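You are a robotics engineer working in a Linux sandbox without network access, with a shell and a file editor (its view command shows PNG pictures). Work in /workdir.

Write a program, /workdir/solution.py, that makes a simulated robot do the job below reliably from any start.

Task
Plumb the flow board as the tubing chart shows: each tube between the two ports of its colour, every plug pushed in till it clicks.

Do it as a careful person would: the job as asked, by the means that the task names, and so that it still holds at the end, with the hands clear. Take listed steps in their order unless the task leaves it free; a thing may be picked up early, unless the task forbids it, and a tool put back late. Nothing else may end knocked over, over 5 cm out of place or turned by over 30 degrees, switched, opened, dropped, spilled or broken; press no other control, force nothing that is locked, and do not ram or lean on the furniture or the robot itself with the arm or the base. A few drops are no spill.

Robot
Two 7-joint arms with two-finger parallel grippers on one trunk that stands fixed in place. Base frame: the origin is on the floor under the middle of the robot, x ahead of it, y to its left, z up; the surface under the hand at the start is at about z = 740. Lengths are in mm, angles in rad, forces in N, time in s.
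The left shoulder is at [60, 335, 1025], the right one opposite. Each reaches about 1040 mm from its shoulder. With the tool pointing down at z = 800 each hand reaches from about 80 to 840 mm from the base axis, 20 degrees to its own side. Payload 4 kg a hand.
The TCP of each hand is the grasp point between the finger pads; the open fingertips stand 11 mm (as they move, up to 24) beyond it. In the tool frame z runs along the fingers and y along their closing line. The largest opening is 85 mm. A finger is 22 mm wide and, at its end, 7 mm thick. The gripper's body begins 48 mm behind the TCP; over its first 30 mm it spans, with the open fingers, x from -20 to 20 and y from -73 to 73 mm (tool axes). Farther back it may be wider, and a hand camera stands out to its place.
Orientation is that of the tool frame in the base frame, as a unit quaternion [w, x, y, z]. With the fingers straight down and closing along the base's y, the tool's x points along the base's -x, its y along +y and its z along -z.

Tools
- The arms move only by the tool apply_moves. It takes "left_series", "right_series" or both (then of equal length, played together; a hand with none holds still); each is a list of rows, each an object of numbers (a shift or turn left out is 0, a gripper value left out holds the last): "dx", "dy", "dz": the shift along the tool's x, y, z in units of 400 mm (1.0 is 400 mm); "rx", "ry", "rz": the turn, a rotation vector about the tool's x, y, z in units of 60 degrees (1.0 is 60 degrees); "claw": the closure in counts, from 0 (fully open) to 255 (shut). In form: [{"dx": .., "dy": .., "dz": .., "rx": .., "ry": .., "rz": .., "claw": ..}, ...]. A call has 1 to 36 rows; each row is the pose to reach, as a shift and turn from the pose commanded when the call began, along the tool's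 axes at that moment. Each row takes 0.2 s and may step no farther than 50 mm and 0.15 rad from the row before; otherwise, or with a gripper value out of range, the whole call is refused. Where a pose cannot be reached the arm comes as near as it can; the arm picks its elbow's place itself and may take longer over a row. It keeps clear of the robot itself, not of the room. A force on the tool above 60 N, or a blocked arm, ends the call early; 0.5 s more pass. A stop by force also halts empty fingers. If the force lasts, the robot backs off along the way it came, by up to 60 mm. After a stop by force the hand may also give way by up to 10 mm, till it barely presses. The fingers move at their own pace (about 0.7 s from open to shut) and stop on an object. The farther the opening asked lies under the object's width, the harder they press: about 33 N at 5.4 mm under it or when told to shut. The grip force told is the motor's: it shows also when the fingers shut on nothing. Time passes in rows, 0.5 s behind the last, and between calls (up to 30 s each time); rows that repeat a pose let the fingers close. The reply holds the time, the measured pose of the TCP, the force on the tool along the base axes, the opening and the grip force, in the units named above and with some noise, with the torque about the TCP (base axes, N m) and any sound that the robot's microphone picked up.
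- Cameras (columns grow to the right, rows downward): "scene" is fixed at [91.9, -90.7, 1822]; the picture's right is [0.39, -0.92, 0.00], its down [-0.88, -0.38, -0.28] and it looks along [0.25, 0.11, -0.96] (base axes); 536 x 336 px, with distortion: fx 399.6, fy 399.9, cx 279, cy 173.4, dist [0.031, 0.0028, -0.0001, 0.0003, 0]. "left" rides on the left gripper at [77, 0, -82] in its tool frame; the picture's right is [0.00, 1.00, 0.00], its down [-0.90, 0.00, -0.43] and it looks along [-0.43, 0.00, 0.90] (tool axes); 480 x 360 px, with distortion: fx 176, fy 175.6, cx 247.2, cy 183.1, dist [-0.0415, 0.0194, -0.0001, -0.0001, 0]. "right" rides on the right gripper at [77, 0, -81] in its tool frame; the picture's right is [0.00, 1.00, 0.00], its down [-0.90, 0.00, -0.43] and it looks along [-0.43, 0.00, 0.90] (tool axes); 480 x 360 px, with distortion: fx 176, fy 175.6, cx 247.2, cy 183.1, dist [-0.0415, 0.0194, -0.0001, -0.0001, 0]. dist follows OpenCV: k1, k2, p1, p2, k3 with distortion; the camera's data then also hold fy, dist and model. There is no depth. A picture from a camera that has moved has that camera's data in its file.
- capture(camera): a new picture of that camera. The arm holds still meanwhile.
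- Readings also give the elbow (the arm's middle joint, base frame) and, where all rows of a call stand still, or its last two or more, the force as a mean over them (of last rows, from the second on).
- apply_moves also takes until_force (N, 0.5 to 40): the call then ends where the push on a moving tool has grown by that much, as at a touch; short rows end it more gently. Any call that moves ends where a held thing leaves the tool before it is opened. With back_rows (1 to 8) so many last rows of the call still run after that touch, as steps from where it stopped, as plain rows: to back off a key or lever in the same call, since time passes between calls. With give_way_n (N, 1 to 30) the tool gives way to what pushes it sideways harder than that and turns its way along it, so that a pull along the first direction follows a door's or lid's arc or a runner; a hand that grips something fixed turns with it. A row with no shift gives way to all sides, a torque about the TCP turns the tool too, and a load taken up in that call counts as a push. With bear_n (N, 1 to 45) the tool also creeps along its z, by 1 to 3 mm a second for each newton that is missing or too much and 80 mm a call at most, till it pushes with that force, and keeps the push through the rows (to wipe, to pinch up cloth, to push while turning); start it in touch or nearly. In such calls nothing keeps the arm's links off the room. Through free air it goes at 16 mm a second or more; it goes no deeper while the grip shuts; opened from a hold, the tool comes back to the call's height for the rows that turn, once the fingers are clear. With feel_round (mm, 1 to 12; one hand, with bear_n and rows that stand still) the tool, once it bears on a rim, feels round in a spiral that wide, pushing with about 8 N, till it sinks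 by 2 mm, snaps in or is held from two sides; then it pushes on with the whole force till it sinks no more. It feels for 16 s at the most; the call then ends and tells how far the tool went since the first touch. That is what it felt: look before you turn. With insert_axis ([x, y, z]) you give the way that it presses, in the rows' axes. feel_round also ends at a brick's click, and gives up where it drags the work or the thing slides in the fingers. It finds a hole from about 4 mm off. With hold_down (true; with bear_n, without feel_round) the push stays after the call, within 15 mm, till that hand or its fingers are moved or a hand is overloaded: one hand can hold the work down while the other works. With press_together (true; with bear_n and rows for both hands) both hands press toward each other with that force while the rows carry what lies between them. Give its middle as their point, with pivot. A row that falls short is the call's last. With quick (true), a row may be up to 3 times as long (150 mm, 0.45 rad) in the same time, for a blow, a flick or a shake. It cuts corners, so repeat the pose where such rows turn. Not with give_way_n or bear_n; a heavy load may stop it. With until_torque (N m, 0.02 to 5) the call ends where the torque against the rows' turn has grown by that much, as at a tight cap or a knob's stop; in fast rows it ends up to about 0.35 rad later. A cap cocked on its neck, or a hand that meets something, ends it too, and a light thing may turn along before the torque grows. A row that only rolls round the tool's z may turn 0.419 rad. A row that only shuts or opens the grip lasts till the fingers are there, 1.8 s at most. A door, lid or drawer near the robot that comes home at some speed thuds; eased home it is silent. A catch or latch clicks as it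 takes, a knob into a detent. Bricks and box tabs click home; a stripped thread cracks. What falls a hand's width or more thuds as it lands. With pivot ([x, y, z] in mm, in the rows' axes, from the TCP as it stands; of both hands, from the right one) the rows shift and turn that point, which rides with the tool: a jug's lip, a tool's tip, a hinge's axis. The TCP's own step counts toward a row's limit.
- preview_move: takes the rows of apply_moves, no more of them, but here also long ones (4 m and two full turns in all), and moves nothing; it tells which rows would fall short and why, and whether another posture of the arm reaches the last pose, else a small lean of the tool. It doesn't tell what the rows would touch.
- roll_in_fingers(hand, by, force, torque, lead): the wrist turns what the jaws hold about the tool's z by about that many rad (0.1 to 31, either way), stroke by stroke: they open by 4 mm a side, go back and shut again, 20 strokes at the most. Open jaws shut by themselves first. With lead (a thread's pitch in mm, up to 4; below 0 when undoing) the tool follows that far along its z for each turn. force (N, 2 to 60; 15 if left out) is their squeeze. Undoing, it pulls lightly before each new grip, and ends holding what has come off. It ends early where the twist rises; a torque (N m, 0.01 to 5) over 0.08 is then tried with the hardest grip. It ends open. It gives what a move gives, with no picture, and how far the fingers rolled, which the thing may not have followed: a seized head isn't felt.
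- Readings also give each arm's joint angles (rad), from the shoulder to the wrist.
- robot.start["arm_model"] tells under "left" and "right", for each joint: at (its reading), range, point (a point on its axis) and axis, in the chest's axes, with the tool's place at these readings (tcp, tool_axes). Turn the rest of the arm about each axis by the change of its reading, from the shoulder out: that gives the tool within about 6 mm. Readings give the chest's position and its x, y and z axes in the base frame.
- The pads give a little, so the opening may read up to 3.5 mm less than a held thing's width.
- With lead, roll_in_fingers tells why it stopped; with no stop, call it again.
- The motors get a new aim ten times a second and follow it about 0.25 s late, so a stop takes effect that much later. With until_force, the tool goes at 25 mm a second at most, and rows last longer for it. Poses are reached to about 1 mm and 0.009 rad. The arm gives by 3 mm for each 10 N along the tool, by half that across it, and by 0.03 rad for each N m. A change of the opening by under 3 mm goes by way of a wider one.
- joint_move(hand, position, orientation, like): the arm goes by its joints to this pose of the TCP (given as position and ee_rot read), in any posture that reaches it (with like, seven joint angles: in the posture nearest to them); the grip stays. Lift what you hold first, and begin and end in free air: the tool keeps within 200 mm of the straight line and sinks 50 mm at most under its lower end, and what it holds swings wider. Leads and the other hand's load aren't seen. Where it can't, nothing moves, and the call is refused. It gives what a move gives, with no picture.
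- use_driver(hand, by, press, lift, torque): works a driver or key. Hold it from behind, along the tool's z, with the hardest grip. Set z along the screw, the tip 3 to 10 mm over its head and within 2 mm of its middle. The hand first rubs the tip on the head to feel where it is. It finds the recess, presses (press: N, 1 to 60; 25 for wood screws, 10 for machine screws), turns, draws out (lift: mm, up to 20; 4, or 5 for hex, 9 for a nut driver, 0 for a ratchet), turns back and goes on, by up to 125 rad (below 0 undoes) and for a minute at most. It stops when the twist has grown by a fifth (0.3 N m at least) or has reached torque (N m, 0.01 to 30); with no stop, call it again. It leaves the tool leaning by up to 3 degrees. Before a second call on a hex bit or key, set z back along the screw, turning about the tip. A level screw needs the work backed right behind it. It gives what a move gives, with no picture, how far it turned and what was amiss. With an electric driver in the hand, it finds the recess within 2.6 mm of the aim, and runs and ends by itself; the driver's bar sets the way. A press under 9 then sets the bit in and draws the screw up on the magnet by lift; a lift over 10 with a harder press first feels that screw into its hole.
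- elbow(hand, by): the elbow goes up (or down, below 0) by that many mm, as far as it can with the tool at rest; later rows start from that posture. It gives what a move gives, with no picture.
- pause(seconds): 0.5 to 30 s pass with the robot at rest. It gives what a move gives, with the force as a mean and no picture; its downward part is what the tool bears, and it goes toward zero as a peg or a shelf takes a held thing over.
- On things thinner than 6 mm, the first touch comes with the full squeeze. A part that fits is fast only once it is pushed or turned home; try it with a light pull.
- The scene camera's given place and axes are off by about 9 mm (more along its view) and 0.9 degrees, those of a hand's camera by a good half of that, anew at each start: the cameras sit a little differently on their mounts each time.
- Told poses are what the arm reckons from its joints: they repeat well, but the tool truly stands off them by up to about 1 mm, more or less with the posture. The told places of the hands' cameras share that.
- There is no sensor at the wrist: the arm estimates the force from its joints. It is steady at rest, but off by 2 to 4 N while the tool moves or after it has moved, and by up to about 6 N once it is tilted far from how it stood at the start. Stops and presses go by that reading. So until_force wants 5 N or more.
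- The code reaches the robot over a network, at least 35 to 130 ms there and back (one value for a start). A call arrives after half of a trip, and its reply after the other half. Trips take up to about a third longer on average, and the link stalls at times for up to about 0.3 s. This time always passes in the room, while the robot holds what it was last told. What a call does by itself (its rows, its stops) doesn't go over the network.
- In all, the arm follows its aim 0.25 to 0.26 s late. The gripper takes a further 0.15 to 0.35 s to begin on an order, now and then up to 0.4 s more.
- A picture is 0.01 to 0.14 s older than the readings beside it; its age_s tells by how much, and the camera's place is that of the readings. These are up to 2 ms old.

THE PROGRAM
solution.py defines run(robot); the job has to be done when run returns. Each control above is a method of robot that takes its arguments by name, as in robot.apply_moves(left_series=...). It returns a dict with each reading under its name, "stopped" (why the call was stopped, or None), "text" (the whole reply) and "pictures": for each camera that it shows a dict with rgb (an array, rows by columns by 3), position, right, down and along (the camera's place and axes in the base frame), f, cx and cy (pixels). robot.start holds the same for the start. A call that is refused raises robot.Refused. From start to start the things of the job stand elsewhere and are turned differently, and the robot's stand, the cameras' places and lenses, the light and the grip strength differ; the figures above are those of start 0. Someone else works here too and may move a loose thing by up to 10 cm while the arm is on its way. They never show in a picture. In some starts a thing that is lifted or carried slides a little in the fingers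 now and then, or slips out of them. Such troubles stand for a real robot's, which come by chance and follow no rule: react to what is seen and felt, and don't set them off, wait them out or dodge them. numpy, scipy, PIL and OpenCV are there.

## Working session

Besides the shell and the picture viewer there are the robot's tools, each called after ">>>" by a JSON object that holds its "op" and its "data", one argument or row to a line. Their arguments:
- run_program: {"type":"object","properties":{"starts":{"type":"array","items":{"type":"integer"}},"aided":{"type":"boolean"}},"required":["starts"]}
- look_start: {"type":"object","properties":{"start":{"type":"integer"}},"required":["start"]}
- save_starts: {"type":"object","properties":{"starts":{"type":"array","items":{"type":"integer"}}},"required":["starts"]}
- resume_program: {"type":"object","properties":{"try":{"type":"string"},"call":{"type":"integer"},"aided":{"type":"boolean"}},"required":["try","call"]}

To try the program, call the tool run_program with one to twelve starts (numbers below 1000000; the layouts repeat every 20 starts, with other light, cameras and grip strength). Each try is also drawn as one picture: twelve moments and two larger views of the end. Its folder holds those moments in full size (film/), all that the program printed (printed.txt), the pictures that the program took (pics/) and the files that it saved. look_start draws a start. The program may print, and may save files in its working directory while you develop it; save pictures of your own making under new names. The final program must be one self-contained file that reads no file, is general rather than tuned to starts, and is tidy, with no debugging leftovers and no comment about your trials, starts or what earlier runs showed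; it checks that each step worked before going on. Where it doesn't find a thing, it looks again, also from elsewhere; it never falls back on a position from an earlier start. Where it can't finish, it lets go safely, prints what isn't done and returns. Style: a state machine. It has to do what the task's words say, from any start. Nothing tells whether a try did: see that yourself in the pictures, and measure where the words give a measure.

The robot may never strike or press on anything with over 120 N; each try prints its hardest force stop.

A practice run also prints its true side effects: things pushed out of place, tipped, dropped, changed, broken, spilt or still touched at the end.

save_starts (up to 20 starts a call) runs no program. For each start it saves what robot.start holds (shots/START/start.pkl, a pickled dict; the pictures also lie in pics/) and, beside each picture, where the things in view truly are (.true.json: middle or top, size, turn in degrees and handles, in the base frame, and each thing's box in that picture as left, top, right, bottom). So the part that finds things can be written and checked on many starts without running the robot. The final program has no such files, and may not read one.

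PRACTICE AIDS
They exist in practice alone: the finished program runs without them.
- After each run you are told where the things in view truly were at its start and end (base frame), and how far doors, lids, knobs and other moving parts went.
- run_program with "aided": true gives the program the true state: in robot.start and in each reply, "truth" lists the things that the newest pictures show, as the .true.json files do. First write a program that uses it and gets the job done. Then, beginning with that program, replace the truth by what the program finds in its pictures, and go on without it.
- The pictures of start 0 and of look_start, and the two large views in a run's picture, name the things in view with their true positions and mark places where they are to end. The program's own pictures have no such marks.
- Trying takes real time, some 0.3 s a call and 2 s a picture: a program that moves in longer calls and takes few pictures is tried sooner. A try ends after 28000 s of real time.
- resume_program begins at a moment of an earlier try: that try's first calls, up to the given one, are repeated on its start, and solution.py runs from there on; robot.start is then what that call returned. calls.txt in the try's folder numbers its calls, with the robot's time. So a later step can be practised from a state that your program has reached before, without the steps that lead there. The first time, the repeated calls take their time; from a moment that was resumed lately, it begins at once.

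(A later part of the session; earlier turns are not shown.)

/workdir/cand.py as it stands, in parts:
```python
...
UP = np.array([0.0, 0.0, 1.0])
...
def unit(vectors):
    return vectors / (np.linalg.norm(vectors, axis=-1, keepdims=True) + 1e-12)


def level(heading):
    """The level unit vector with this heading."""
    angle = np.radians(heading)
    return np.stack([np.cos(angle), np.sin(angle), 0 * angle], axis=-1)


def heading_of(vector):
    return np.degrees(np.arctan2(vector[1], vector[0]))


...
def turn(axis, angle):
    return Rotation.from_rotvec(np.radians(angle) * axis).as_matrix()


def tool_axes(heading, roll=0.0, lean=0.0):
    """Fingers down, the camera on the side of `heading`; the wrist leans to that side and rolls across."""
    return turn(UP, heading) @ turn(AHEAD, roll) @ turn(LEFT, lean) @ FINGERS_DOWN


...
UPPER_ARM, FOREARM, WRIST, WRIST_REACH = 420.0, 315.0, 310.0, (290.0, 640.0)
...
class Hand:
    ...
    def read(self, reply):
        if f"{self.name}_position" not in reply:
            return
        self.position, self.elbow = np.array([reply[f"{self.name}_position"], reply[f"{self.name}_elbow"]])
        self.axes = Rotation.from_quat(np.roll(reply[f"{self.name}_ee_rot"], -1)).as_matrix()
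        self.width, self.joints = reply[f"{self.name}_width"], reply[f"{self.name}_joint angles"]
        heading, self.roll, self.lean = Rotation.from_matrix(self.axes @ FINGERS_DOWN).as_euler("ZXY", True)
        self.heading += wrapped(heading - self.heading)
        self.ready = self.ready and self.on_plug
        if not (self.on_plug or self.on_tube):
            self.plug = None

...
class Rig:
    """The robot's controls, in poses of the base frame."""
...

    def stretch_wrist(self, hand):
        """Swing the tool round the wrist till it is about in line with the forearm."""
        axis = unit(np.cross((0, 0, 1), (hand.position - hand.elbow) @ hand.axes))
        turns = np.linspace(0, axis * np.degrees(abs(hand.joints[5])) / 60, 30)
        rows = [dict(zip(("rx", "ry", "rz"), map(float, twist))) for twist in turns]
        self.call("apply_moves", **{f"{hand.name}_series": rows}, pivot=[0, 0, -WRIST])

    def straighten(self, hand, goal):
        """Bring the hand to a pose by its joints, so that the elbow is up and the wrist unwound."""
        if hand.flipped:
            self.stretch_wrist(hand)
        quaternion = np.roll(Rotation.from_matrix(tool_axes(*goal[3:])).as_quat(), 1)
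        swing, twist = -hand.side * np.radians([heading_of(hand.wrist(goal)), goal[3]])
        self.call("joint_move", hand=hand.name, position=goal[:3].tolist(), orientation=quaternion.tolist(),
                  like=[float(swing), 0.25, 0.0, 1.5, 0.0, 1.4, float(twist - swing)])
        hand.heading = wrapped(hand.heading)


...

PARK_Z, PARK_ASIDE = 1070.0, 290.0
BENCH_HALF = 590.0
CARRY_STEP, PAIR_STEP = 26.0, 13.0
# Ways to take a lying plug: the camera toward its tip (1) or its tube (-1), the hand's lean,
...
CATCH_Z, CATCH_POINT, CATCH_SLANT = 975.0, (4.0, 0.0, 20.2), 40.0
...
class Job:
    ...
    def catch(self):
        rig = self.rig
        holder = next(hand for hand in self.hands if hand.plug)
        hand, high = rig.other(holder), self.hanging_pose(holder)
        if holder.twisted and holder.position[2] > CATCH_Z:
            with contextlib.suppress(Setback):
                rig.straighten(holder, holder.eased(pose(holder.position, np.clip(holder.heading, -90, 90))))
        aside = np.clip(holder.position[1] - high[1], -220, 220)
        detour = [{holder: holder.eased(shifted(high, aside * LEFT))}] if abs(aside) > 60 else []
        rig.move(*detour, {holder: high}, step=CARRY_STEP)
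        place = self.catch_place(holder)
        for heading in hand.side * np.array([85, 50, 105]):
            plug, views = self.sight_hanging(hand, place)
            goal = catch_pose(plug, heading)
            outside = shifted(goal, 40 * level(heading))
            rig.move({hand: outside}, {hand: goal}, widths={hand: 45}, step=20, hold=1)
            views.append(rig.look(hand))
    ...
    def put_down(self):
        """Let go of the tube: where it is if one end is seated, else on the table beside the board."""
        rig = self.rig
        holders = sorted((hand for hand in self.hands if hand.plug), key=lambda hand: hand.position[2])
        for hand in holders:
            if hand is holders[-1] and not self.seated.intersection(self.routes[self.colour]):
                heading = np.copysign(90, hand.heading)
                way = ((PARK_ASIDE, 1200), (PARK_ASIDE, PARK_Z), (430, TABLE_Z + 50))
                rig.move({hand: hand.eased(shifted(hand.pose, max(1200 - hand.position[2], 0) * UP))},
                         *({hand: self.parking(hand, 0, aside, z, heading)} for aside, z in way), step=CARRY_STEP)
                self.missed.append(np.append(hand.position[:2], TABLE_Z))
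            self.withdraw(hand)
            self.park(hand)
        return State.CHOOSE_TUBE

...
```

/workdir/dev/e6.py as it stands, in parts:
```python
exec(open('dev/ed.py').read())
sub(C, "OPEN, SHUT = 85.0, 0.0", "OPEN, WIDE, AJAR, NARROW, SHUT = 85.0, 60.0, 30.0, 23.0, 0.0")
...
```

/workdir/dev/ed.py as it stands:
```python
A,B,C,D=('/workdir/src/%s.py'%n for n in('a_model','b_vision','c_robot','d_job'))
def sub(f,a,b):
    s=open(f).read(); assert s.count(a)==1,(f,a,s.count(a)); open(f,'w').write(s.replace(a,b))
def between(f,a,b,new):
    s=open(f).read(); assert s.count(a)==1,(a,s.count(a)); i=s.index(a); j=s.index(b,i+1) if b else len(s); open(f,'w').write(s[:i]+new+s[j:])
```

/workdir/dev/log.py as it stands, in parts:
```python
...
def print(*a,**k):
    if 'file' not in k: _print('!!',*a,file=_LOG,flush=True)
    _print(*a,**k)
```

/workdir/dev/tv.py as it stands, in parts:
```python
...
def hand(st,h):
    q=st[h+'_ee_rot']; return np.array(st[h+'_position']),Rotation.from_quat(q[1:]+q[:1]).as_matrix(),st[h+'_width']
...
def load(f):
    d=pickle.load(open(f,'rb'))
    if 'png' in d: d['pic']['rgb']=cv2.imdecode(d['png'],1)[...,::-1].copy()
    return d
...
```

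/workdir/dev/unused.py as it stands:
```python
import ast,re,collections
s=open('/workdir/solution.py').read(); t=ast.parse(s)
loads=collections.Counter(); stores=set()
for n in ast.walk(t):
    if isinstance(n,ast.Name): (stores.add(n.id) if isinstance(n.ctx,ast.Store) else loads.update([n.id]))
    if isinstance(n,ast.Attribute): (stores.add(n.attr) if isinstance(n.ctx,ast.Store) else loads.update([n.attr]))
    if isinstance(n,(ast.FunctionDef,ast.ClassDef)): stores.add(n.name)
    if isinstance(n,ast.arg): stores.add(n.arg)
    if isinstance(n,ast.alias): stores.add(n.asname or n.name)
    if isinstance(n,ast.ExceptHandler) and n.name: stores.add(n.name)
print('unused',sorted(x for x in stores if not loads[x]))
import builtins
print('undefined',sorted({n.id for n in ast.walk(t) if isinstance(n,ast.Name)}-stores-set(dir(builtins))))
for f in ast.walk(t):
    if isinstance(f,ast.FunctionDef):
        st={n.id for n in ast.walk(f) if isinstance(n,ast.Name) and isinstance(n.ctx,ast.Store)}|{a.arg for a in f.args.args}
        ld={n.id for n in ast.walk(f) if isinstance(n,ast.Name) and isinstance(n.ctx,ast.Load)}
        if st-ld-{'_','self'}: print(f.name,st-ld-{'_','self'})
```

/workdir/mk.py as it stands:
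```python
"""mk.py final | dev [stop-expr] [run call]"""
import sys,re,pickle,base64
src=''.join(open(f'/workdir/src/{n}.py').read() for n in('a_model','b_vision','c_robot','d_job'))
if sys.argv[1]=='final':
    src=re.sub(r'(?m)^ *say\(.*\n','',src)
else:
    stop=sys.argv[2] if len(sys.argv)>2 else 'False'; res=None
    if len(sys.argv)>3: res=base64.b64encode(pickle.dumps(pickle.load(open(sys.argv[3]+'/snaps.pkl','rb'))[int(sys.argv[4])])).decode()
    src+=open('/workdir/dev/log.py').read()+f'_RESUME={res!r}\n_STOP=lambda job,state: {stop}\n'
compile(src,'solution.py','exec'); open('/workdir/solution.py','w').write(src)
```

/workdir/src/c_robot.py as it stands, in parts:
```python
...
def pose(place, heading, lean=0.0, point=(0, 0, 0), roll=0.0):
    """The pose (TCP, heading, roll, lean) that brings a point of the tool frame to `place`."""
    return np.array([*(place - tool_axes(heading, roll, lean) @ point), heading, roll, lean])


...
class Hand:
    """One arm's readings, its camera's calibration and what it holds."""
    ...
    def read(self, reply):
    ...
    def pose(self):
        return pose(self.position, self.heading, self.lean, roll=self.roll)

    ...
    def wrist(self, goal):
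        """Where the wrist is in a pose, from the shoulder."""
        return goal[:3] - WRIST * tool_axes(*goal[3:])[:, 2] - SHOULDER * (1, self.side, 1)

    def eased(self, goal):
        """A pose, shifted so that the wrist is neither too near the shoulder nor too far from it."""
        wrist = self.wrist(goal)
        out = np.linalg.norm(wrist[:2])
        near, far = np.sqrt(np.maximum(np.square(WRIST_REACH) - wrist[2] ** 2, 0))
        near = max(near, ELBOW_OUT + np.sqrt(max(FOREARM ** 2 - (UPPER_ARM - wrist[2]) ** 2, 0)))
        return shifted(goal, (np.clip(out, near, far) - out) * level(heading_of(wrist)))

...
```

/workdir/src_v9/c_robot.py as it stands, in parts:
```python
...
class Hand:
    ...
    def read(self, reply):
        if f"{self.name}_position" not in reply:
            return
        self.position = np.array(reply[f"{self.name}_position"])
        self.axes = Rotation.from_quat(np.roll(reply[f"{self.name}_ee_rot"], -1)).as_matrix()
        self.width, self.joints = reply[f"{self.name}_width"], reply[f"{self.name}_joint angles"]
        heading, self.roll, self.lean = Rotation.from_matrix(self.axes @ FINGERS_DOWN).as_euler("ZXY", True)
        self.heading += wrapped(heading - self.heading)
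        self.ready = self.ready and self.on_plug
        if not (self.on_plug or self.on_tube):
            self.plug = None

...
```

```bash
cd /workdir && cat > dev/fk.py <<'E'
import pickle,glob,numpy as np
from scipy.spatial.transform import Rotation as Ro
from scipy.optimize import least_squares
M=pickle.load(open(sorted(glob.glob('/workdir/shots/*/start.pkl'))[0],'rb'))['arm_model']
def fk(q,side='right'):
    m=M[side]; R=np.eye(3); t=np.zeros(3)
    for qi,a,ax,p in zip(q,m['at'],m['axis'],m['point']):
        r=Ro.from_rotvec((qi-a)*np.array(ax)).as_matrix(); p=np.array(p)
        t=t+R@(p-r@p); R=R@r
    return R@m['tcp']+t+[0,0,1024.8], R@np.array(m['tool_axes']).T
def ik(p,A,like,side='right'):
    def f(q):
        pp,AA=fk(q,side); return np.r_[(pp-p),300*Ro.from_matrix(AA.T@A).as_rotvec(),0.5*(q-like)]
    return least_squares(f,like).x
def path(q0,q1,side='right'):
    P=np.array([fk(q,side)[0] for q in np.linspace(q0,q1,21)]); d=P[-1]-P[0]; L=np.linalg.norm(d)+1e-9
    s=np.clip((P-P[0])@d/L**2,0,1); dev=np.linalg.norm(P-P[0]-s[:,None]*d,axis=1)
    return dev.max().round(), (min(P[0,2],P[-1,2])-P[:,2].min()).round(), np.linalg.norm(P-np.linspace(P[0],P[-1],21),axis=1).max().round()
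E
python - <<'E'
exec(open('dev/fk.py').read()); import cand as c
q0=np.array([-0.435, 0.756, -1.674, 1.415, -1.915, -0.04, 2.114]); print(fk(q0)[0])
h=c.Hand('right',-1); goal=h.eased(c.pose(np.array([448,-183,1087.]),29))
sw,tw=np.radians([c.heading_of(h.wrist(goal)),goal[3]])
q1=ik(goal[:3],c.tool_axes(*goal[3:]),np.array([sw,.25,0,1.5,0,1.4,tw-sw])); print(q1.round(2),path(q0,q1))
q0=np.array([-0.408, 0.845, -1.796, 1.417, -2.058, -0.483, 2.34]); q1=q0+[0,0,0,0,np.pi,.966,-np.pi]; print(path(q0,q1))
q0=np.array([-0.443, 0.719, -1.625, 1.419, -2.41, -1.716, 2.581]); q1=q0+[0,0,0,0,np.pi,3.432,-np.pi]; print(path(q0,q1), fk(q0),fk(q1))
E
grep -h "joint_move" runs/044_start*/log.txt | cut -c1-220 | head -20; grep -h "REFUSED" runs/0[34]*/log.txt | cut -c1-200 | sort | uniq -c | head
```

```text
[ 590.53711603   86.7567174  1442.87350609]
[ 0.36  0.25  0.01  1.44 -0.    1.45  0.15] (np.float64(215.0), np.float64(9.0), np.float64(233.0))
(np.float64(148.0), np.float64(0.0), np.float64(148.0))
(np.float64(469.0), np.float64(0.0), np.float64(469.0)) (array([ 448.21873772, -183.15170995, 1087.20668291]), array([[ 0.87447864,  0.48503264,  0.00556042],
       [ 0.48503098, -0.8744955 ,  0.0017837 ],
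       [ 0.00572786,  0.00113752, -0.99998324]])) (array([ 447.65700241, -182.81915092, 1087.20903874]), array([[ 0.87447089,  0.48504654,  0.00556625],
       [ 0.48504444, -0.87448787,  0.00185992],
       [ 0.00576992,  0.00107378, -0.99998307]]))
5 t9.9 r9 joint_move | L [433.2, 331.4, 1070.0] h-360 r0 l0 F[-2, 0, 1] w85.3 g0 q[-0.1, 0.2, -0.1, 1.6, 0.0, 1.4, -0.0]  
6 t18.8 r14 joint_move | R [413.9, -217.5, 1070.0] h-360 r0 l0 F[0, -1, 2] w85.3 g0 q[0.2, 0.2, -0.1, 1.6, 0.0, 1.4, -0.3]  
20 t39.5 r38 joint_move | L [432.8, 331.1, 1069.7] h0 r0 l0 F[0, 1, 0] w85.3 g0 q[-0.1, 0.2, -0.1, 1.6, 0.0, 1.4, -0.0]  
348 t644.9 r896 joint_move | R [415.7, -222.2, 1069.7] h0 r-0 l0 F[0, -2, 1] w29.9 g0 q[0.3, 0.2, -0.0, 1.6, 0.0, 1.4, -0.3]  
5 t9.9 r10 joint_move | L [430.2, 288.6, 1070.1] h-0 r-0 l-0 F[0, 0, 1] w85.1 g0 q[0.1, 0.2, 0.0, 1.6, -0.0, 1.4, -0.1]  
6 t18.4 r15 joint_move | R [429.2, -281.7, 1069.8] h-360 r0 l-0 F[0, 2, 1] w85.1 g0 q[0.0, 0.2, -0.1, 1.6, 0.0, 1.4, -0.1]  
5 t10.5 r11 joint_move | L [435.9, 220.0, 1069.8] h-0 r-0 l0 F[-1, 0, -1] w85.3 g0 q[0.3, 0.2, 0.0, 1.6, -0.0, 1.4, -0.3]  
6 t18.1 r16 joint_move | R [436.1, -360.5, 1069.7] h0 r-0 l0 F[-4, 0, -2] w85.3 g0 q[-0.1, 0.2, -0.0, 1.6, 0.0, 1.4, 0.1]  
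145 t269.5 r335 joint_move | L [439.7, 223.5, 1069.7] h0 r0 l0 F[1, 0, -1] w29.5 g0 q[0.3, 0.2, 0.0, 1.6, -0.0, 1.4, -0.3]  
5 t11.4 r10 joint_move | L [384.3, 149.8, 1070.3] h-360 r-0 l0 F[0, -2, 0] w85.1 g0 q[0.5, 0.1, 0.0, 1.6, -0.0, 1.4, -0.5]  
6 t20.1 r13 joint_move | R [422.2, -424.4, 1070.0] h-0 r0 l0 F[1, -2, 0] w85.1 g0 q[-0.3, 0.2, -0.0, 1.6, 0.0, 1.4, 0.3]  
33 t61.5 r48 joint_move | R [424.3, -416.6, 1069.8] h0 r0 l0 F[0, -2, 0] w85.1 g0 q[-0.3, 0.2, -0.1, 1.6, 0.0, 1.4, 0.2]  
92 t173.6 r192 joint_move | L [385.8, 152.7, 1070.1] h-0 r0 l0 F[0, 0, -1] w30.4 g0 q[0.5, 0.2, -0.0, 1.6, 0.0, 1.4, -0.5]  
263 t495.7 r621 joint_move | R [423.4, -418.9, 1069.8] h0 r-0 l0 F[0, 0, -1] w30.4 g0 q[-0.2, 0.2, 0.0, 1.6, 0.0, 1.4, 0.2]  
5 t10.4 r10 joint_move | L [429.1, 279.3, 1070.0] h-0 r0 l0 F[0, 0, 2] w85.2 g0 q[0.1, 0.2, -0.1, 1.6, 0.0, 1.4, -0.1]  
6 t18.7 r13 joint_move | R [430.5, -288.2, 1069.5] h0 r-0 l0 F[0, 2, 1] w85.2 g0 q[0.0, 0.2, -0.1, 1.6, 0.0, 1.4, -0.1]  
344 t625.3 r819 joint_move | R [431.0, -293.9, 1069.5] h0 r-0 l0 F[-1, 2, 1] w30.4 g0 q[0.1, 0.2, 0.0, 1.6, -0.0, 1.4, -0.1]  
5 t10.0 r9 joint_move | L [478.1, 298.1, 1070.5] h-0 r0 l0 F[-1, -1, 0] w85.1 g0 q[0.1, 0.3, 0.1, 1.5, -0.0, 1.4, -0.1]  
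6 t17.9 r13 joint_move | R [478.3, -282.5, 1070.1] h0 r0 l0 F[-1, 0, 0] w85.1 g0 q[0.1, 0.3, -0.0, 1.5, 0.0, 1.4, -0.1]  
5 t10.2 r10 joint_move | L [428.0, 271.7, 1070.2] h-360 r0 l-0 F[0, 0, 0] w85.2 g0 q[0.1, 0.2, -0.1, 1.6, 0.0, 1.4, -0.2]  
```

```bash
cd /workdir && cat > dev/probe8.py <<'E'


def run(robot):
    rig = Rig(robot); L, R = rig.hands
    orig = rig.call
    def call(control, **a):
        r = orig(control, **a)
        print("   ", control, r["time"], R.pose.round(), R.joints, R.width, r.get("heard"), (r["stopped"] or "")[:70], "out of reach" in r["text"])
        return r
    rig.call = call
    print(R.pose.round(), R.joints)
    goal = R.eased(pose(R.position, np.clip(R.heading, -90, 90)))
    rig.call("elbow", hand="right", by=200)
    axis = unit(np.cross((0, 0, 1), (R.position - R.elbow) @ R.axes))
    q = np.array(R.joints)
    rig.stretch_wrist(R)
    wrist = R.position - WRIST * R.axes[:, 2]
    for angle in (90, 75, 60, 45, 30, 15, 5):
        axes = R.axes @ turn(axis, -angle)
        like = [*R.joints[:4], q[4] + np.pi, np.radians(angle), q[6] - np.pi]
        try:
            rig.call("joint_move", hand="right", position=(wrist + WRIST * axes[:, 2]).tolist(),
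                     orientation=np.roll(Rotation.from_matrix(axes).as_quat(), 1).tolist(), like=[float(x) for x in like])
            print("ok", angle)
            rig.straighten(R, goal)
            break
        except Setback as e:
            print(angle, e)
E
cat cand.py dev/probe8.py > solution.py
```

```text
(no output)
```

>>> {"op": "resume_program", "data": {
  "try": "runs/048_start317",
  "call": 267
}}

```text
start 317: the program ran to its end; ended at 511 s after 9 calls; force stops 0; side effects: flow red tube b is still touched; picture: runs/055_start317/film.png
truly, at the start (base frame, mm): red tube middle [496.0, -171.0, 744.0]; red tube plug middle [398.0, -163.0, 747.0], turned 105.0 degrees; red tube plug middle [415.0, -227.0, 747.0], turned 105.0 degrees; yellow tube middle [517.0, -213.0, 743.0]; yellow tube plug middle [521.0, -55.0, 747.0], turned 81.0 degrees; yellow tube plug middle [513.0, -371.0, 747.0], turned 176.0 degrees; blue tube middle [398.0, -337.0, 743.0]; blue tube plug middle [301.0, -329.0, 747.0], turned 103.0 degrees; blue tube plug middle [318.0, -392.0, 747.0], turned 103.0 degrees; green tube middle [472.0, 435.0, 743.0]; green tube plug middle [375.0, 450.0, 747.0], turned 99.0 degrees; green tube plug middle [388.0, 385.0, 747.0], turned 99.0 degrees; black tube middle [529.0, 323.0, 743.0]; black tube plug middle [433.0, 343.0, 747.0], turned 96.0 degrees; black tube plug middle [442.0, 278.0, 747.0], turned 96.0 degrees; flow board middle [391.0, 50.0, 762.0], turned -88.0 degrees
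truly, at the end (base frame, mm): red tube middle [755.0, 42.0, 1269.0]; red tube plug middle [769.0, 37.0, 1102.0], turned -169.0 degrees; red tube plug middle [712.0, 12.0, 1364.0], turned 41.0 degrees; yellow tube middle [386.0, 126.0, 873.0]; yellow tube plug middle [401.0, 128.0, 795.0], turned 75.0 degrees; yellow tube plug middle [402.0, 81.0, 795.0], turned -72.0 degrees; blue tube middle [374.0, 19.0, 843.0]; blue tube plug middle [452.0, 32.0, 796.0], turned -71.0 degrees; blue tube plug middle [356.0, 79.0, 795.0], turned 49.0 degrees; green tube middle [384.0, -106.0, 843.0]; green tube plug middle [457.0, -93.0, 795.0], turned -55.0 degrees; green tube plug middle [380.0, -36.0, 795.0], turned 69.0 degrees; black tube middle [323.0, -77.0, 852.0]; black tube plug middle [324.0, 7.0, 795.0], turned 71.0 degrees; black tube plug middle [381.0, -81.0, 795.0], turned -93.0 degrees; flow board middle [391.0, 50.0, 762.0], turned -88.0 degrees
[ 448. -183. 1087.   29.    0.   -0.] [-0.443, 0.719, -1.625, 1.419, -2.41, -1.716, 2.581]
    elbow 503.7 [ 448. -183. 1087.   29.   -0.   -0.] [-0.223, 0.346, -0.841, 1.426, -2.885, -1.478, 3.039] 13.5 None  True
    apply_moves 510.3 [ 696.   -2. 1370.   35.    7.  -85.] [-0.267, 0.368, -0.922, 1.421, -2.007, -0.019, 2.176] 13.5 None  False
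90 joint_move was refused: it found no way there; nothing moved
75 joint_move was refused: it found no way there; nothing moved
60 joint_move was refused: it found no way there; nothing moved
45 joint_move was refused: it found no way there; nothing moved
30 joint_move was refused: it found no way there; nothing moved
15 joint_move was refused: it found no way there; nothing moved
5 joint_move was refused: it found no way there; nothing moved
```

```bash
cd /workdir && grep "joint_move" runs/0*/log.txt | grep -v "w85\|w29\|w30\|w84" | cut -c1-240 | head -20; grep -c "REFUSED" runs/0*/log.txt | grep -v ":0"; grep -h REFUSED runs/0*/log.txt | cut -c1-200 | head; for f in runs/0*/log.txt; do grep -B1 -h "joint_move" $f | grep -v joint_move | grep -oE "q\[[^]]*\]" | awk -F, '$6+0<0.2' ; done | head
```

```text
runs/019_start11/log.txt:103 t170.9 r305 joint_move | L [364.5, 285.5, 1070.1] h-0 l0 F[0, -1, 0] w27.8 g0 q[0.7, -0.0, 0.6, 1.8, 0.0, 1.4, -0.1]  
runs/019_start11/log.txt:155 t256.3 r482 joint_move | L [364.3, 285.9, 1070.0] h-0 l-0 F[-1, -1, 0] w27.8 g0 q[0.8, -0.0, 0.7, 1.8, 0.0, 1.4, -0.2]  
runs/019_start11/log.txt:156 t257.6 r483 joint_move | R [364.4, -294.6, 1069.8] h-0 l0 F[2, 1, -1] w27.8 g0 q[-0.3, 0.0, -0.4, 1.8, 0.0, 1.4, -0.1]  
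runs/019_start14/log.txt:94 t156.4 r279 joint_move | L [360.6, 228.2, 1069.8] h0 l-0 F[1, 0, 0] w27.7 g0 q[0.4, 0.0, 0.0, 1.8, 0.0, 1.4, -0.3]  
runs/019_start8/log.txt:103 t169.4 r310 joint_move | L [332.8, 296.4, 1070.2] h0 l-0 F[1, 2, -1] w28.3 g0 q[-0.1, -0.1, -0.2, 1.9, -0.0, 1.4, -0.1]  
runs/022_start14/log.txt:108 t180.9 r190 joint_move | L [373.9, 381.6, 1086.4] h130 r0 l0 F[2, 0, 0] w13.7 g36 q[1.3, 0.3, 1.8, 1.7, -0.3, 1.5, -1.7]  
runs/022_start15/log.txt:160 t272.9 r339 joint_move | R [317.2, -351.9, 1088.3] h-130 r-0 l0 F[-1, -2, 0] w13.7 g20 q[-1.7, -0.4, -1.0, 1.8, -0.4, 1.5, -1.6]  
runs/022_start18/log.txt:51 t94.2 r100 joint_move | L [428.0, 310.2, 1088.5] h130 r-0 l0 F[-1, 1, -2] w13.7 g43 q[1.1, 0.4, 1.6, 1.6, -0.4, 1.5, -1.8]  
runs/022_start3/log.txt:52 REFUSED joint_move was refused: it found no way there; nothing moved
runs/022_start3/log.txt:!! catch (black): joint_move was refused: it found no way there; nothing moved
runs/022_start3/log.txt:55 REFUSED joint_move was refused: it found no way there; nothing moved
runs/022_start3/log.txt:!! catch (black): joint_move was refused: it found no way there; nothing moved
runs/022_start3/log.txt:153 t270.7 r295 joint_move | L [411.5, 331.2, 1087.7] h130 r-0 l-0 F[0, 0, 2] w13.6 g34 q[1.1, 0.2, 1.4, 1.7, -0.2, 1.4, -2.0]  
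runs/022_start6/log.txt:159 t275.0 r306 joint_move | R [448.0, -278.5, 1087.0] h-130 r0 l-0 F[-1, 2, -1] w14.0 g33 q[1.1, 0.4, 1.4, 1.5, -0.4, 1.5, -1.9]  
runs/022_start6/log.txt:221 t380.1 r437 joint_move | R [520.0, -92.2, 1089.1] h-79 r-0 l-0 F[0, 1, 0] w13.5 g33 q[1.0, 0.6, 1.0, 1.1, -0.5, 1.7, -1.5]  
runs/022_start6/log.txt:239 t413.1 r480 joint_move | L [392.2, 92.5, 1258.7] h90 r0 l12 F[0, -1, -2] w13.5 g33 q[1.1, 0.2, 0.9, 1.0, -0.4, 1.9, -1.9]  
runs/044_start146/log.txt:597 t1073.5 r1758 joint_move | L [428.0, 272.1, 1070.3] h0 r-0 l0 F[-1, 1, -1] w60.5 g0 q[0.1, 0.2, -0.1, 1.6, 0.0, 1.4, -0.2]  ['stops so far: 1, the hardest at 60 N']
runs/020_start5/log.txt:2
runs/022_start3/log.txt:2
375 REFUSED apply_moves was refused: -1 is not a number from 0 to 255
376 REFUSED apply_moves was refused: -1 is not a number from 0 to 255
52 REFUSED joint_move was refused: it found no way there; nothing moved
55 REFUSED joint_move was refused: it found no way there; nothing moved
q[1.3, 0.8, 2.2, 1.9, 2.5, -1.8, -2.2]
```

```bash
cd /workdir && python - <<'E'
exec(open('dev/fk.py').read())
for s in('left','right'):
    m=M[s]; print(np.array(m['tool_axes'])@m['axis'][5], np.sin(m['at'][6]),-np.cos(m['at'][6]), np.array(m['tool_axes'])@m['axis'][6], np.dot(m['axis'][4],np.array(m['point'][5])-m['point'][4]))
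E
cat > /tmp/e.py <<'E'
exec(open('dev/ed.py').read())
between(C,'    def stretch_wrist(self, hand):','        quaternion = np.roll(','''    def bend_wrist(self, hand, *bends):
        """Swing the tool round the wrist through these turns (rad): with the wrist's bend, and across it."""
        along = level(np.degrees(hand.joints[6]) - 90)
        legs = (np.linspace(a, b, 2 + int(np.hypot(*np.subtract(b, a)) / 0.14))[1:]
                for a, b in itertools.pairwise(((0, 0), *bends)))
        turns = np.degrees(np.vstack(list(legs)) @ (along, np.cross(UP, along)))
        rows = [dict(zip(("rx", "ry", "rz"), map(float, twist / 60))) for twist in turns]
        self.call("apply_moves", **{f"{hand.name}_series": rows}, pivot=[0, 0, -WRIST])

    def unflip(self, hand):
        """Bend the wrist right through its straight place, and bring the tool back round the side."""
        bend, side = -hand.joints[5], np.copysign(0.5, hand.joints[4])
        self.bend_wrist(hand, (bend - 0.2, 0))
        self.bend_wrist(hand, (0.4 - hand.joints[5], 0))
        self.bend_wrist(hand, (-0.2, side), (-0.8, side), (-0.4 - bend, 0))

    def straighten(self, hand, goal):
        """Bring the hand to a pose by its joints, so that the elbow is up and the wrist unwound."""
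        if hand.flipped:
            self.unflip(hand)
''')
E
python /tmp/e.py;  python mk.py final; cp solution.py cand.py; cat cand.py dev/probe7.py > solution.py
python - <<'E'
exec(open('dev/fk.py').read()); import cand as c
q=np.array([-0.443, 0.719, -1.625, 1.419, -2.41, 0.4, 2.581]); p,A=fk(q); w=p-310*A[:,2]
al=c.level(np.degrees(q[6])-90); side=-.5
for a,b in [((0,0),(-.2,side)),((-.2,side),(-.8,side)),((-.8,side),(-2.1,0))]:
  for t in np.linspace(a,b,6)[1:]:
    B=A@Ro.from_rotvec(t@(al,np.cross(c.UP,al))).as_matrix(); q=ik(w+310*B[:,2],B,q)
  print(q.round(2),(w+310*B[:,2]).round())
E
```

```text
[-5.4549732e-01  8.3812840e-01  3.7800000e-05] 0.5455143104798692 0.8381015076120988 [6.000000e-07 0.000000e+00 1.000001e+00] 105.98527
[6.1460584e-01 7.8890744e-01 6.0800000e-06] 0.6145636036492502 0.7888672746854488 [ 1.50000000e-07  3.50000000e-07 -1.00000058e+00] -105.96588
[-0.2   1.17 -2.26  1.43 -2.14 -0.41  2.94] [ 441.  113. 1485.]
[-0.3   1.06 -2.08  1.42 -2.25 -0.81  2.81] [ 459.  113. 1310.]
[-0.44  0.74 -1.65  1.42 -2.39 -1.72  2.56] [ 450. -179. 1087.]
```

```bash
cd /workdir && python - <<'E'
exec(open('dev/fk.py').read()); import cand as c
for name,s in(('right',-1),('left',1)):
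 for side in(-.5,.5):
  q=np.array([-0.443, 0.719, -1.625, 1.419, -2.41, 0.4, 2.581]); p,A=fk(q,name); w=p-310*A[:,2]
  al=c.level(-s*np.degrees(q[6])-90)
  for a,b in [((0,0),(-.2,side)),((-.2,side),(-.8,side)),((-.8,side),(-2.1,0))]:
    for t in np.linspace(a,b,8)[1:]:
        B=A@Ro.from_rotvec(t@(al,np.cross(c.UP,al))).as_matrix()
        q[4:]=least_squares(lambda x: Ro.from_matrix(fk(np.r_[q[:4],x],name)[1].T@B).as_rotvec(),q[4:]).x
    print(name,side,q.round(2),(w+310*B[:,2]).round())
E
```

```text
right -0.5 [-0.44  0.72 -1.62  1.42 -1.16  0.53  1.43] [ 441.  113. 1485.]
right -0.5 [-0.44  0.72 -1.62  1.42 -0.08  0.63  0.36] [ 459.  113. 1310.]
right -0.5 [-0.44  0.72 -1.62  1.42  0.73  1.7  -0.56] [ 450. -179. 1087.]
right 0.5 [-0.44  0.72 -1.62  1.42 -3.66  0.53  3.73] [ 700.  -29. 1486.]
right 0.5 [-0.44  0.72 -1.62  1.42 -4.74  0.63  4.81] [ 692.  -15. 1311.]
right 0.5 [-0.44  0.72 -1.62  1.42 -5.55  1.7   5.72] [ 450. -179. 1087.]
left -0.5 [-0.44  0.72 -1.62  1.42 -3.66  0.53  3.73] [ 700.   30. 1486.]
left -0.5 [-0.44  0.72 -1.62  1.42 -4.74  0.63  4.81] [ 692.   15. 1311.]
left -0.5 [-0.44  0.72 -1.62  1.42 -5.55  1.7   5.72] [ 450.  179. 1087.]
left 0.5 [-0.44  0.72 -1.62  1.42 -1.16  0.53  1.43] [ 441. -113. 1485.]
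left 0.5 [-0.44  0.72 -1.62  1.42 -0.08  0.63  0.36] [ 459. -113. 1310.]
left 0.5 [-0.44  0.72 -1.62  1.42  0.73  1.7  -0.56] [ 450.  179. 1087.]
```

```bash
cd /workdir && cat > /tmp/e.py <<'E'
exec(open('dev/ed.py').read())
sub(C,'level(np.degrees(hand.joints[6]) - 90)','level(-hand.side * np.degrees(hand.joints[6]) - 90)')
sub(C,'np.copysign(0.5, hand.joints[4])','np.copysign(0.5, -hand.side * hand.joints[4])')
sub(C,'''        self.position, self.elbow = np.array([reply[f"{self.name}_position"], reply[f"{self.name}_elbow"]])''','''        self.position = np.array(reply[f"{self.name}_position"])''')
E
python /tmp/e.py;  python mk.py final; cp solution.py cand.py; cat cand.py dev/probe7.py > solution.py
```

```text
(no output)
```

>>> {"op": "resume_program", "data": {
  "try": "runs/048_start317",
  "call": 267
}}

```text
start 317: the program ran to its end; ended at 513 s after 4 calls; force stops 0; side effects: flow red tube b is still touched; picture: runs/056_start317/film.png
truly, at the start (base frame, mm): red tube middle [496.0, -171.0, 744.0]; red tube plug middle [398.0, -163.0, 747.0], turned 105.0 degrees; red tube plug middle [415.0, -227.0, 747.0], turned 105.0 degrees; yellow tube middle [517.0, -213.0, 743.0]; yellow tube plug middle [521.0, -55.0, 747.0], turned 81.0 degrees; yellow tube plug middle [513.0, -371.0, 747.0], turned 176.0 degrees; blue tube middle [398.0, -337.0, 743.0]; blue tube plug middle [301.0, -329.0, 747.0], turned 103.0 degrees; blue tube plug middle [318.0, -392.0, 747.0], turned 103.0 degrees; green tube middle [472.0, 435.0, 743.0]; green tube plug middle [375.0, 450.0, 747.0], turned 99.0 degrees; green tube plug middle [388.0, 385.0, 747.0], turned 99.0 degrees; black tube middle [529.0, 323.0, 743.0]; black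 tube plug middle [433.0, 343.0, 747.0], turned 96.0 degrees; black tube plug middle [442.0, 278.0, 747.0], turned 96.0 degrees; flow board middle [391.0, 50.0, 762.0], turned -88.0 degrees
truly, at the end (base frame, mm): red tube middle [455.0, -159.0, 922.0]; red tube plug middle [415.0, -141.0, 759.0], turned 172.0 degrees; red tube plug middle [445.0, -185.0, 1066.0], turned -154.0 degrees; yellow tube middle [386.0, 126.0, 873.0]; yellow tube plug middle [401.0, 128.0, 795.0], turned 75.0 degrees; yellow tube plug middle [402.0, 81.0, 795.0], turned -72.0 degrees; blue tube middle [374.0, 19.0, 843.0]; blue tube plug middle [452.0, 32.0, 796.0], turned -71.0 degrees; blue tube plug middle [356.0, 79.0, 795.0], turned 49.0 degrees; green tube middle [384.0, -106.0, 843.0]; green tube plug middle [457.0, -93.0, 795.0], turned -55.0 degrees; green tube plug middle [380.0, -36.0, 795.0], turned 69.0 degrees; black tube middle [323.0, -77.0, 852.0]; black tube plug middle [324.0, 7.0, 795.0], turned 71.0 degrees; black tube plug middle [381.0, -81.0, 795.0], turned -93.0 degrees; tubing chart middle [709.0, -76.0, 873.0], turned -79.0 degrees
[ 448. -183. 1087.   29.    0.   -0.] [-0.443, 0.719, -1.625, 1.419, -2.41, -1.716, 2.581]
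    apply_moves 504.4 [ 595.   88. 1381.   60.   32.  -86.] [-0.417, 0.822, -1.765, 1.415, -1.983, -0.314, 2.264] 13.5 None  False
    apply_moves 506.2 [ 508.   60. 1578.   93.   22. -129.] [-0.412, 0.836, -1.787, 1.417, -1.988, 0.379, 2.297] 13.5 None  False
    apply_moves 511.4 [ 540. -194. 1102.   15.   -7.  -16.] [0.124, 0.26, -0.316, 1.436, 0.251, 1.194, -0.199] 13.5 None  False
    joint_move 513.2 [ 448. -183. 1088.   29.   -0.   -0.] [0.368, 0.244, 0.012, 1.44, -0.002, 1.454, 0.147] 13.5 None  False
```

```bash
cd /workdir && cat > /tmp/e.py <<'E'
exec(open('dev/ed.py').read())
between(C,'    def unflip(self, hand):','    def straighten(','''    def unflip(self, hand):
        """Bend the wrist right through its straight place, and bring the tool back round the side."""
        aside = np.copysign(0.5, -hand.side * hand.joints[4])
        for bend in (-0.2, 0.4):
            self.bend_wrist(hand, (bend - hand.joints[5], 0))
        self.bend_wrist(hand, (-0.2, aside), (-0.8, aside), (-1.3, 0))

''')
sub(D,'''        if holder.twisted and holder.position[2] > CATCH_Z:
            with contextlib.suppress(Setback):
                rig.straighten(holder, holder.eased(pose(holder.position, np.clip(holder.heading, -90, 90))))
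''','''        if holder.twisted and holder.position[2] > CATCH_Z:
            raised = pose(np.append(holder.position[:2], RAISED_Z), np.clip(holder.heading, -90, 90))
            with contextlib.suppress(Setback):
                rig.straighten(holder, holder.eased(raised))
''')
sub(D,'''PARK_Z, PARK_ASIDE = 1070.0, 290.0
''','''PARK_Z, PARK_ASIDE = 1070.0, 290.0
RAISED_Z = 1200.0  # from this height, a tube hangs clear of the board
''')
sub(D,'((PARK_ASIDE, 1200),','((PARK_ASIDE, RAISED_Z),')
sub(D,'max(1200 - hand.position[2], 0)','max(RAISED_Z - hand.position[2], 0)')
E
python /tmp/e.py;  python mk.py final; cp solution.py cand.py; sed -i 's/R.eased(pose(R.position, np.clip/R.eased(pose(np.append(R.position[:2], 1200), np.clip/' dev/probe7.py; cat cand.py dev/probe7.py > solution.py
```

```text
(no output)
```

>>> {"op": "resume_program", "data": {
  "try": "runs/048_start317",
  "call": 268
}}

```text
start 317: the program ran to its end; ended at 518 s after 4 calls; force stops 0; side effects: flow red tube b is still touched; picture: runs/057_start317/film.png
truly, at the start (base frame, mm): red tube middle [496.0, -171.0, 744.0]; red tube plug middle [398.0, -163.0, 747.0], turned 105.0 degrees; red tube plug middle [415.0, -227.0, 747.0], turned 105.0 degrees; yellow tube middle [517.0, -213.0, 743.0]; yellow tube plug middle [521.0, -55.0, 747.0], turned 81.0 degrees; yellow tube plug middle [513.0, -371.0, 747.0], turned 176.0 degrees; blue tube middle [398.0, -337.0, 743.0]; blue tube plug middle [301.0, -329.0, 747.0], turned 103.0 degrees; blue tube plug middle [318.0, -392.0, 747.0], turned 103.0 degrees; green tube middle [472.0, 435.0, 743.0]; green tube plug middle [375.0, 450.0, 747.0], turned 99.0 degrees; green tube plug middle [388.0,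 385.0, 747.0], turned 99.0 degrees; black tube middle [529.0, 323.0, 743.0]; black tube plug middle [433.0, 343.0, 747.0], turned 96.0 degrees; black tube plug middle [442.0, 278.0, 747.0], turned 96.0 degrees; flow board middle [391.0, 50.0, 762.0], turned -88.0 degrees
truly, at the end (base frame, mm): red tube middle [406.0, -159.0, 1035.0]; red tube plug middle [421.0, -152.0, 867.0], turned -113.0 degrees; red tube plug middle [407.0, -188.0, 1179.0], turned -111.0 degrees; yellow tube middle [386.0, 126.0, 873.0]; yellow tube plug middle [401.0, 128.0, 795.0], turned 75.0 degrees; yellow tube plug middle [402.0, 81.0, 795.0], turned -72.0 degrees; blue tube middle [374.0, 19.0, 843.0]; blue tube plug middle [452.0, 32.0, 796.0], turned -71.0 degrees; blue tube plug middle [356.0, 79.0, 795.0], turned 49.0 degrees; green tube middle [384.0, -106.0, 843.0]; green tube plug middle [457.0, -93.0, 795.0], turned -55.0 degrees; green tube plug middle [380.0, -36.0, 795.0], turned 69.0 degrees; black tube middle [323.0, -77.0, 852.0]; black tube plug middle [324.0, 7.0, 795.0], turned 71.0 degrees; black tube plug middle [381.0, -81.0, 795.0], turned -93.0 degrees; flow board middle [391.0, 50.0, 762.0], turned -88.0 degrees
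[ 408. -184. 1230.   72.   -0.  -18.] [-0.469, 0.873, -2.339, 1.25, -2.21, -2.047, 3.063]
    apply_moves 507.2 [ 437.  -22. 1696.   79.    2. -124.] [-0.229, 1.007, -2.615, 1.251, -1.539, -0.504, 2.737] 13.5 None  False
    apply_moves 509.3 [ 305. -223. 1822.   90.  -14. -171.] [-0.136, 1.044, -2.719, 1.255, -1.398, 0.281, 2.726] 13.5 None  False
    apply_moves 512.9 [ 488.    8. 1592.   70.    6. -102.] [-0.881, 0.386, -1.663, 1.236, -1.011, 0.552, 1.145] 13.5 None  False
    joint_move 518.0 [ 409. -184. 1200.   72.    0.   -0.] [0.372, 0.173, -0.026, 1.171, 0.003, 1.799, 0.864] 13.5 None  False
```

```bash
cd /workdir && python mk.py final && cp solution.py final_v10.py && rm -rf src_v10 && cp -r src src_v10 && python dev/unused.py; awk 'length>120' solution.py; python mk.py dev "False"; df -h /workdir | tail -1
```

```text
unused ['_', 'catch', 'check', 'choose_tube', 'find_board', 'finish', 'pick_up', 'plug_in', 'press_again', 'put_down', 'recover', 'run', 'seek_board', 'swap', 'unplug']
undefined []
/dev/vda        252G  7.9G   74G  10% /
```

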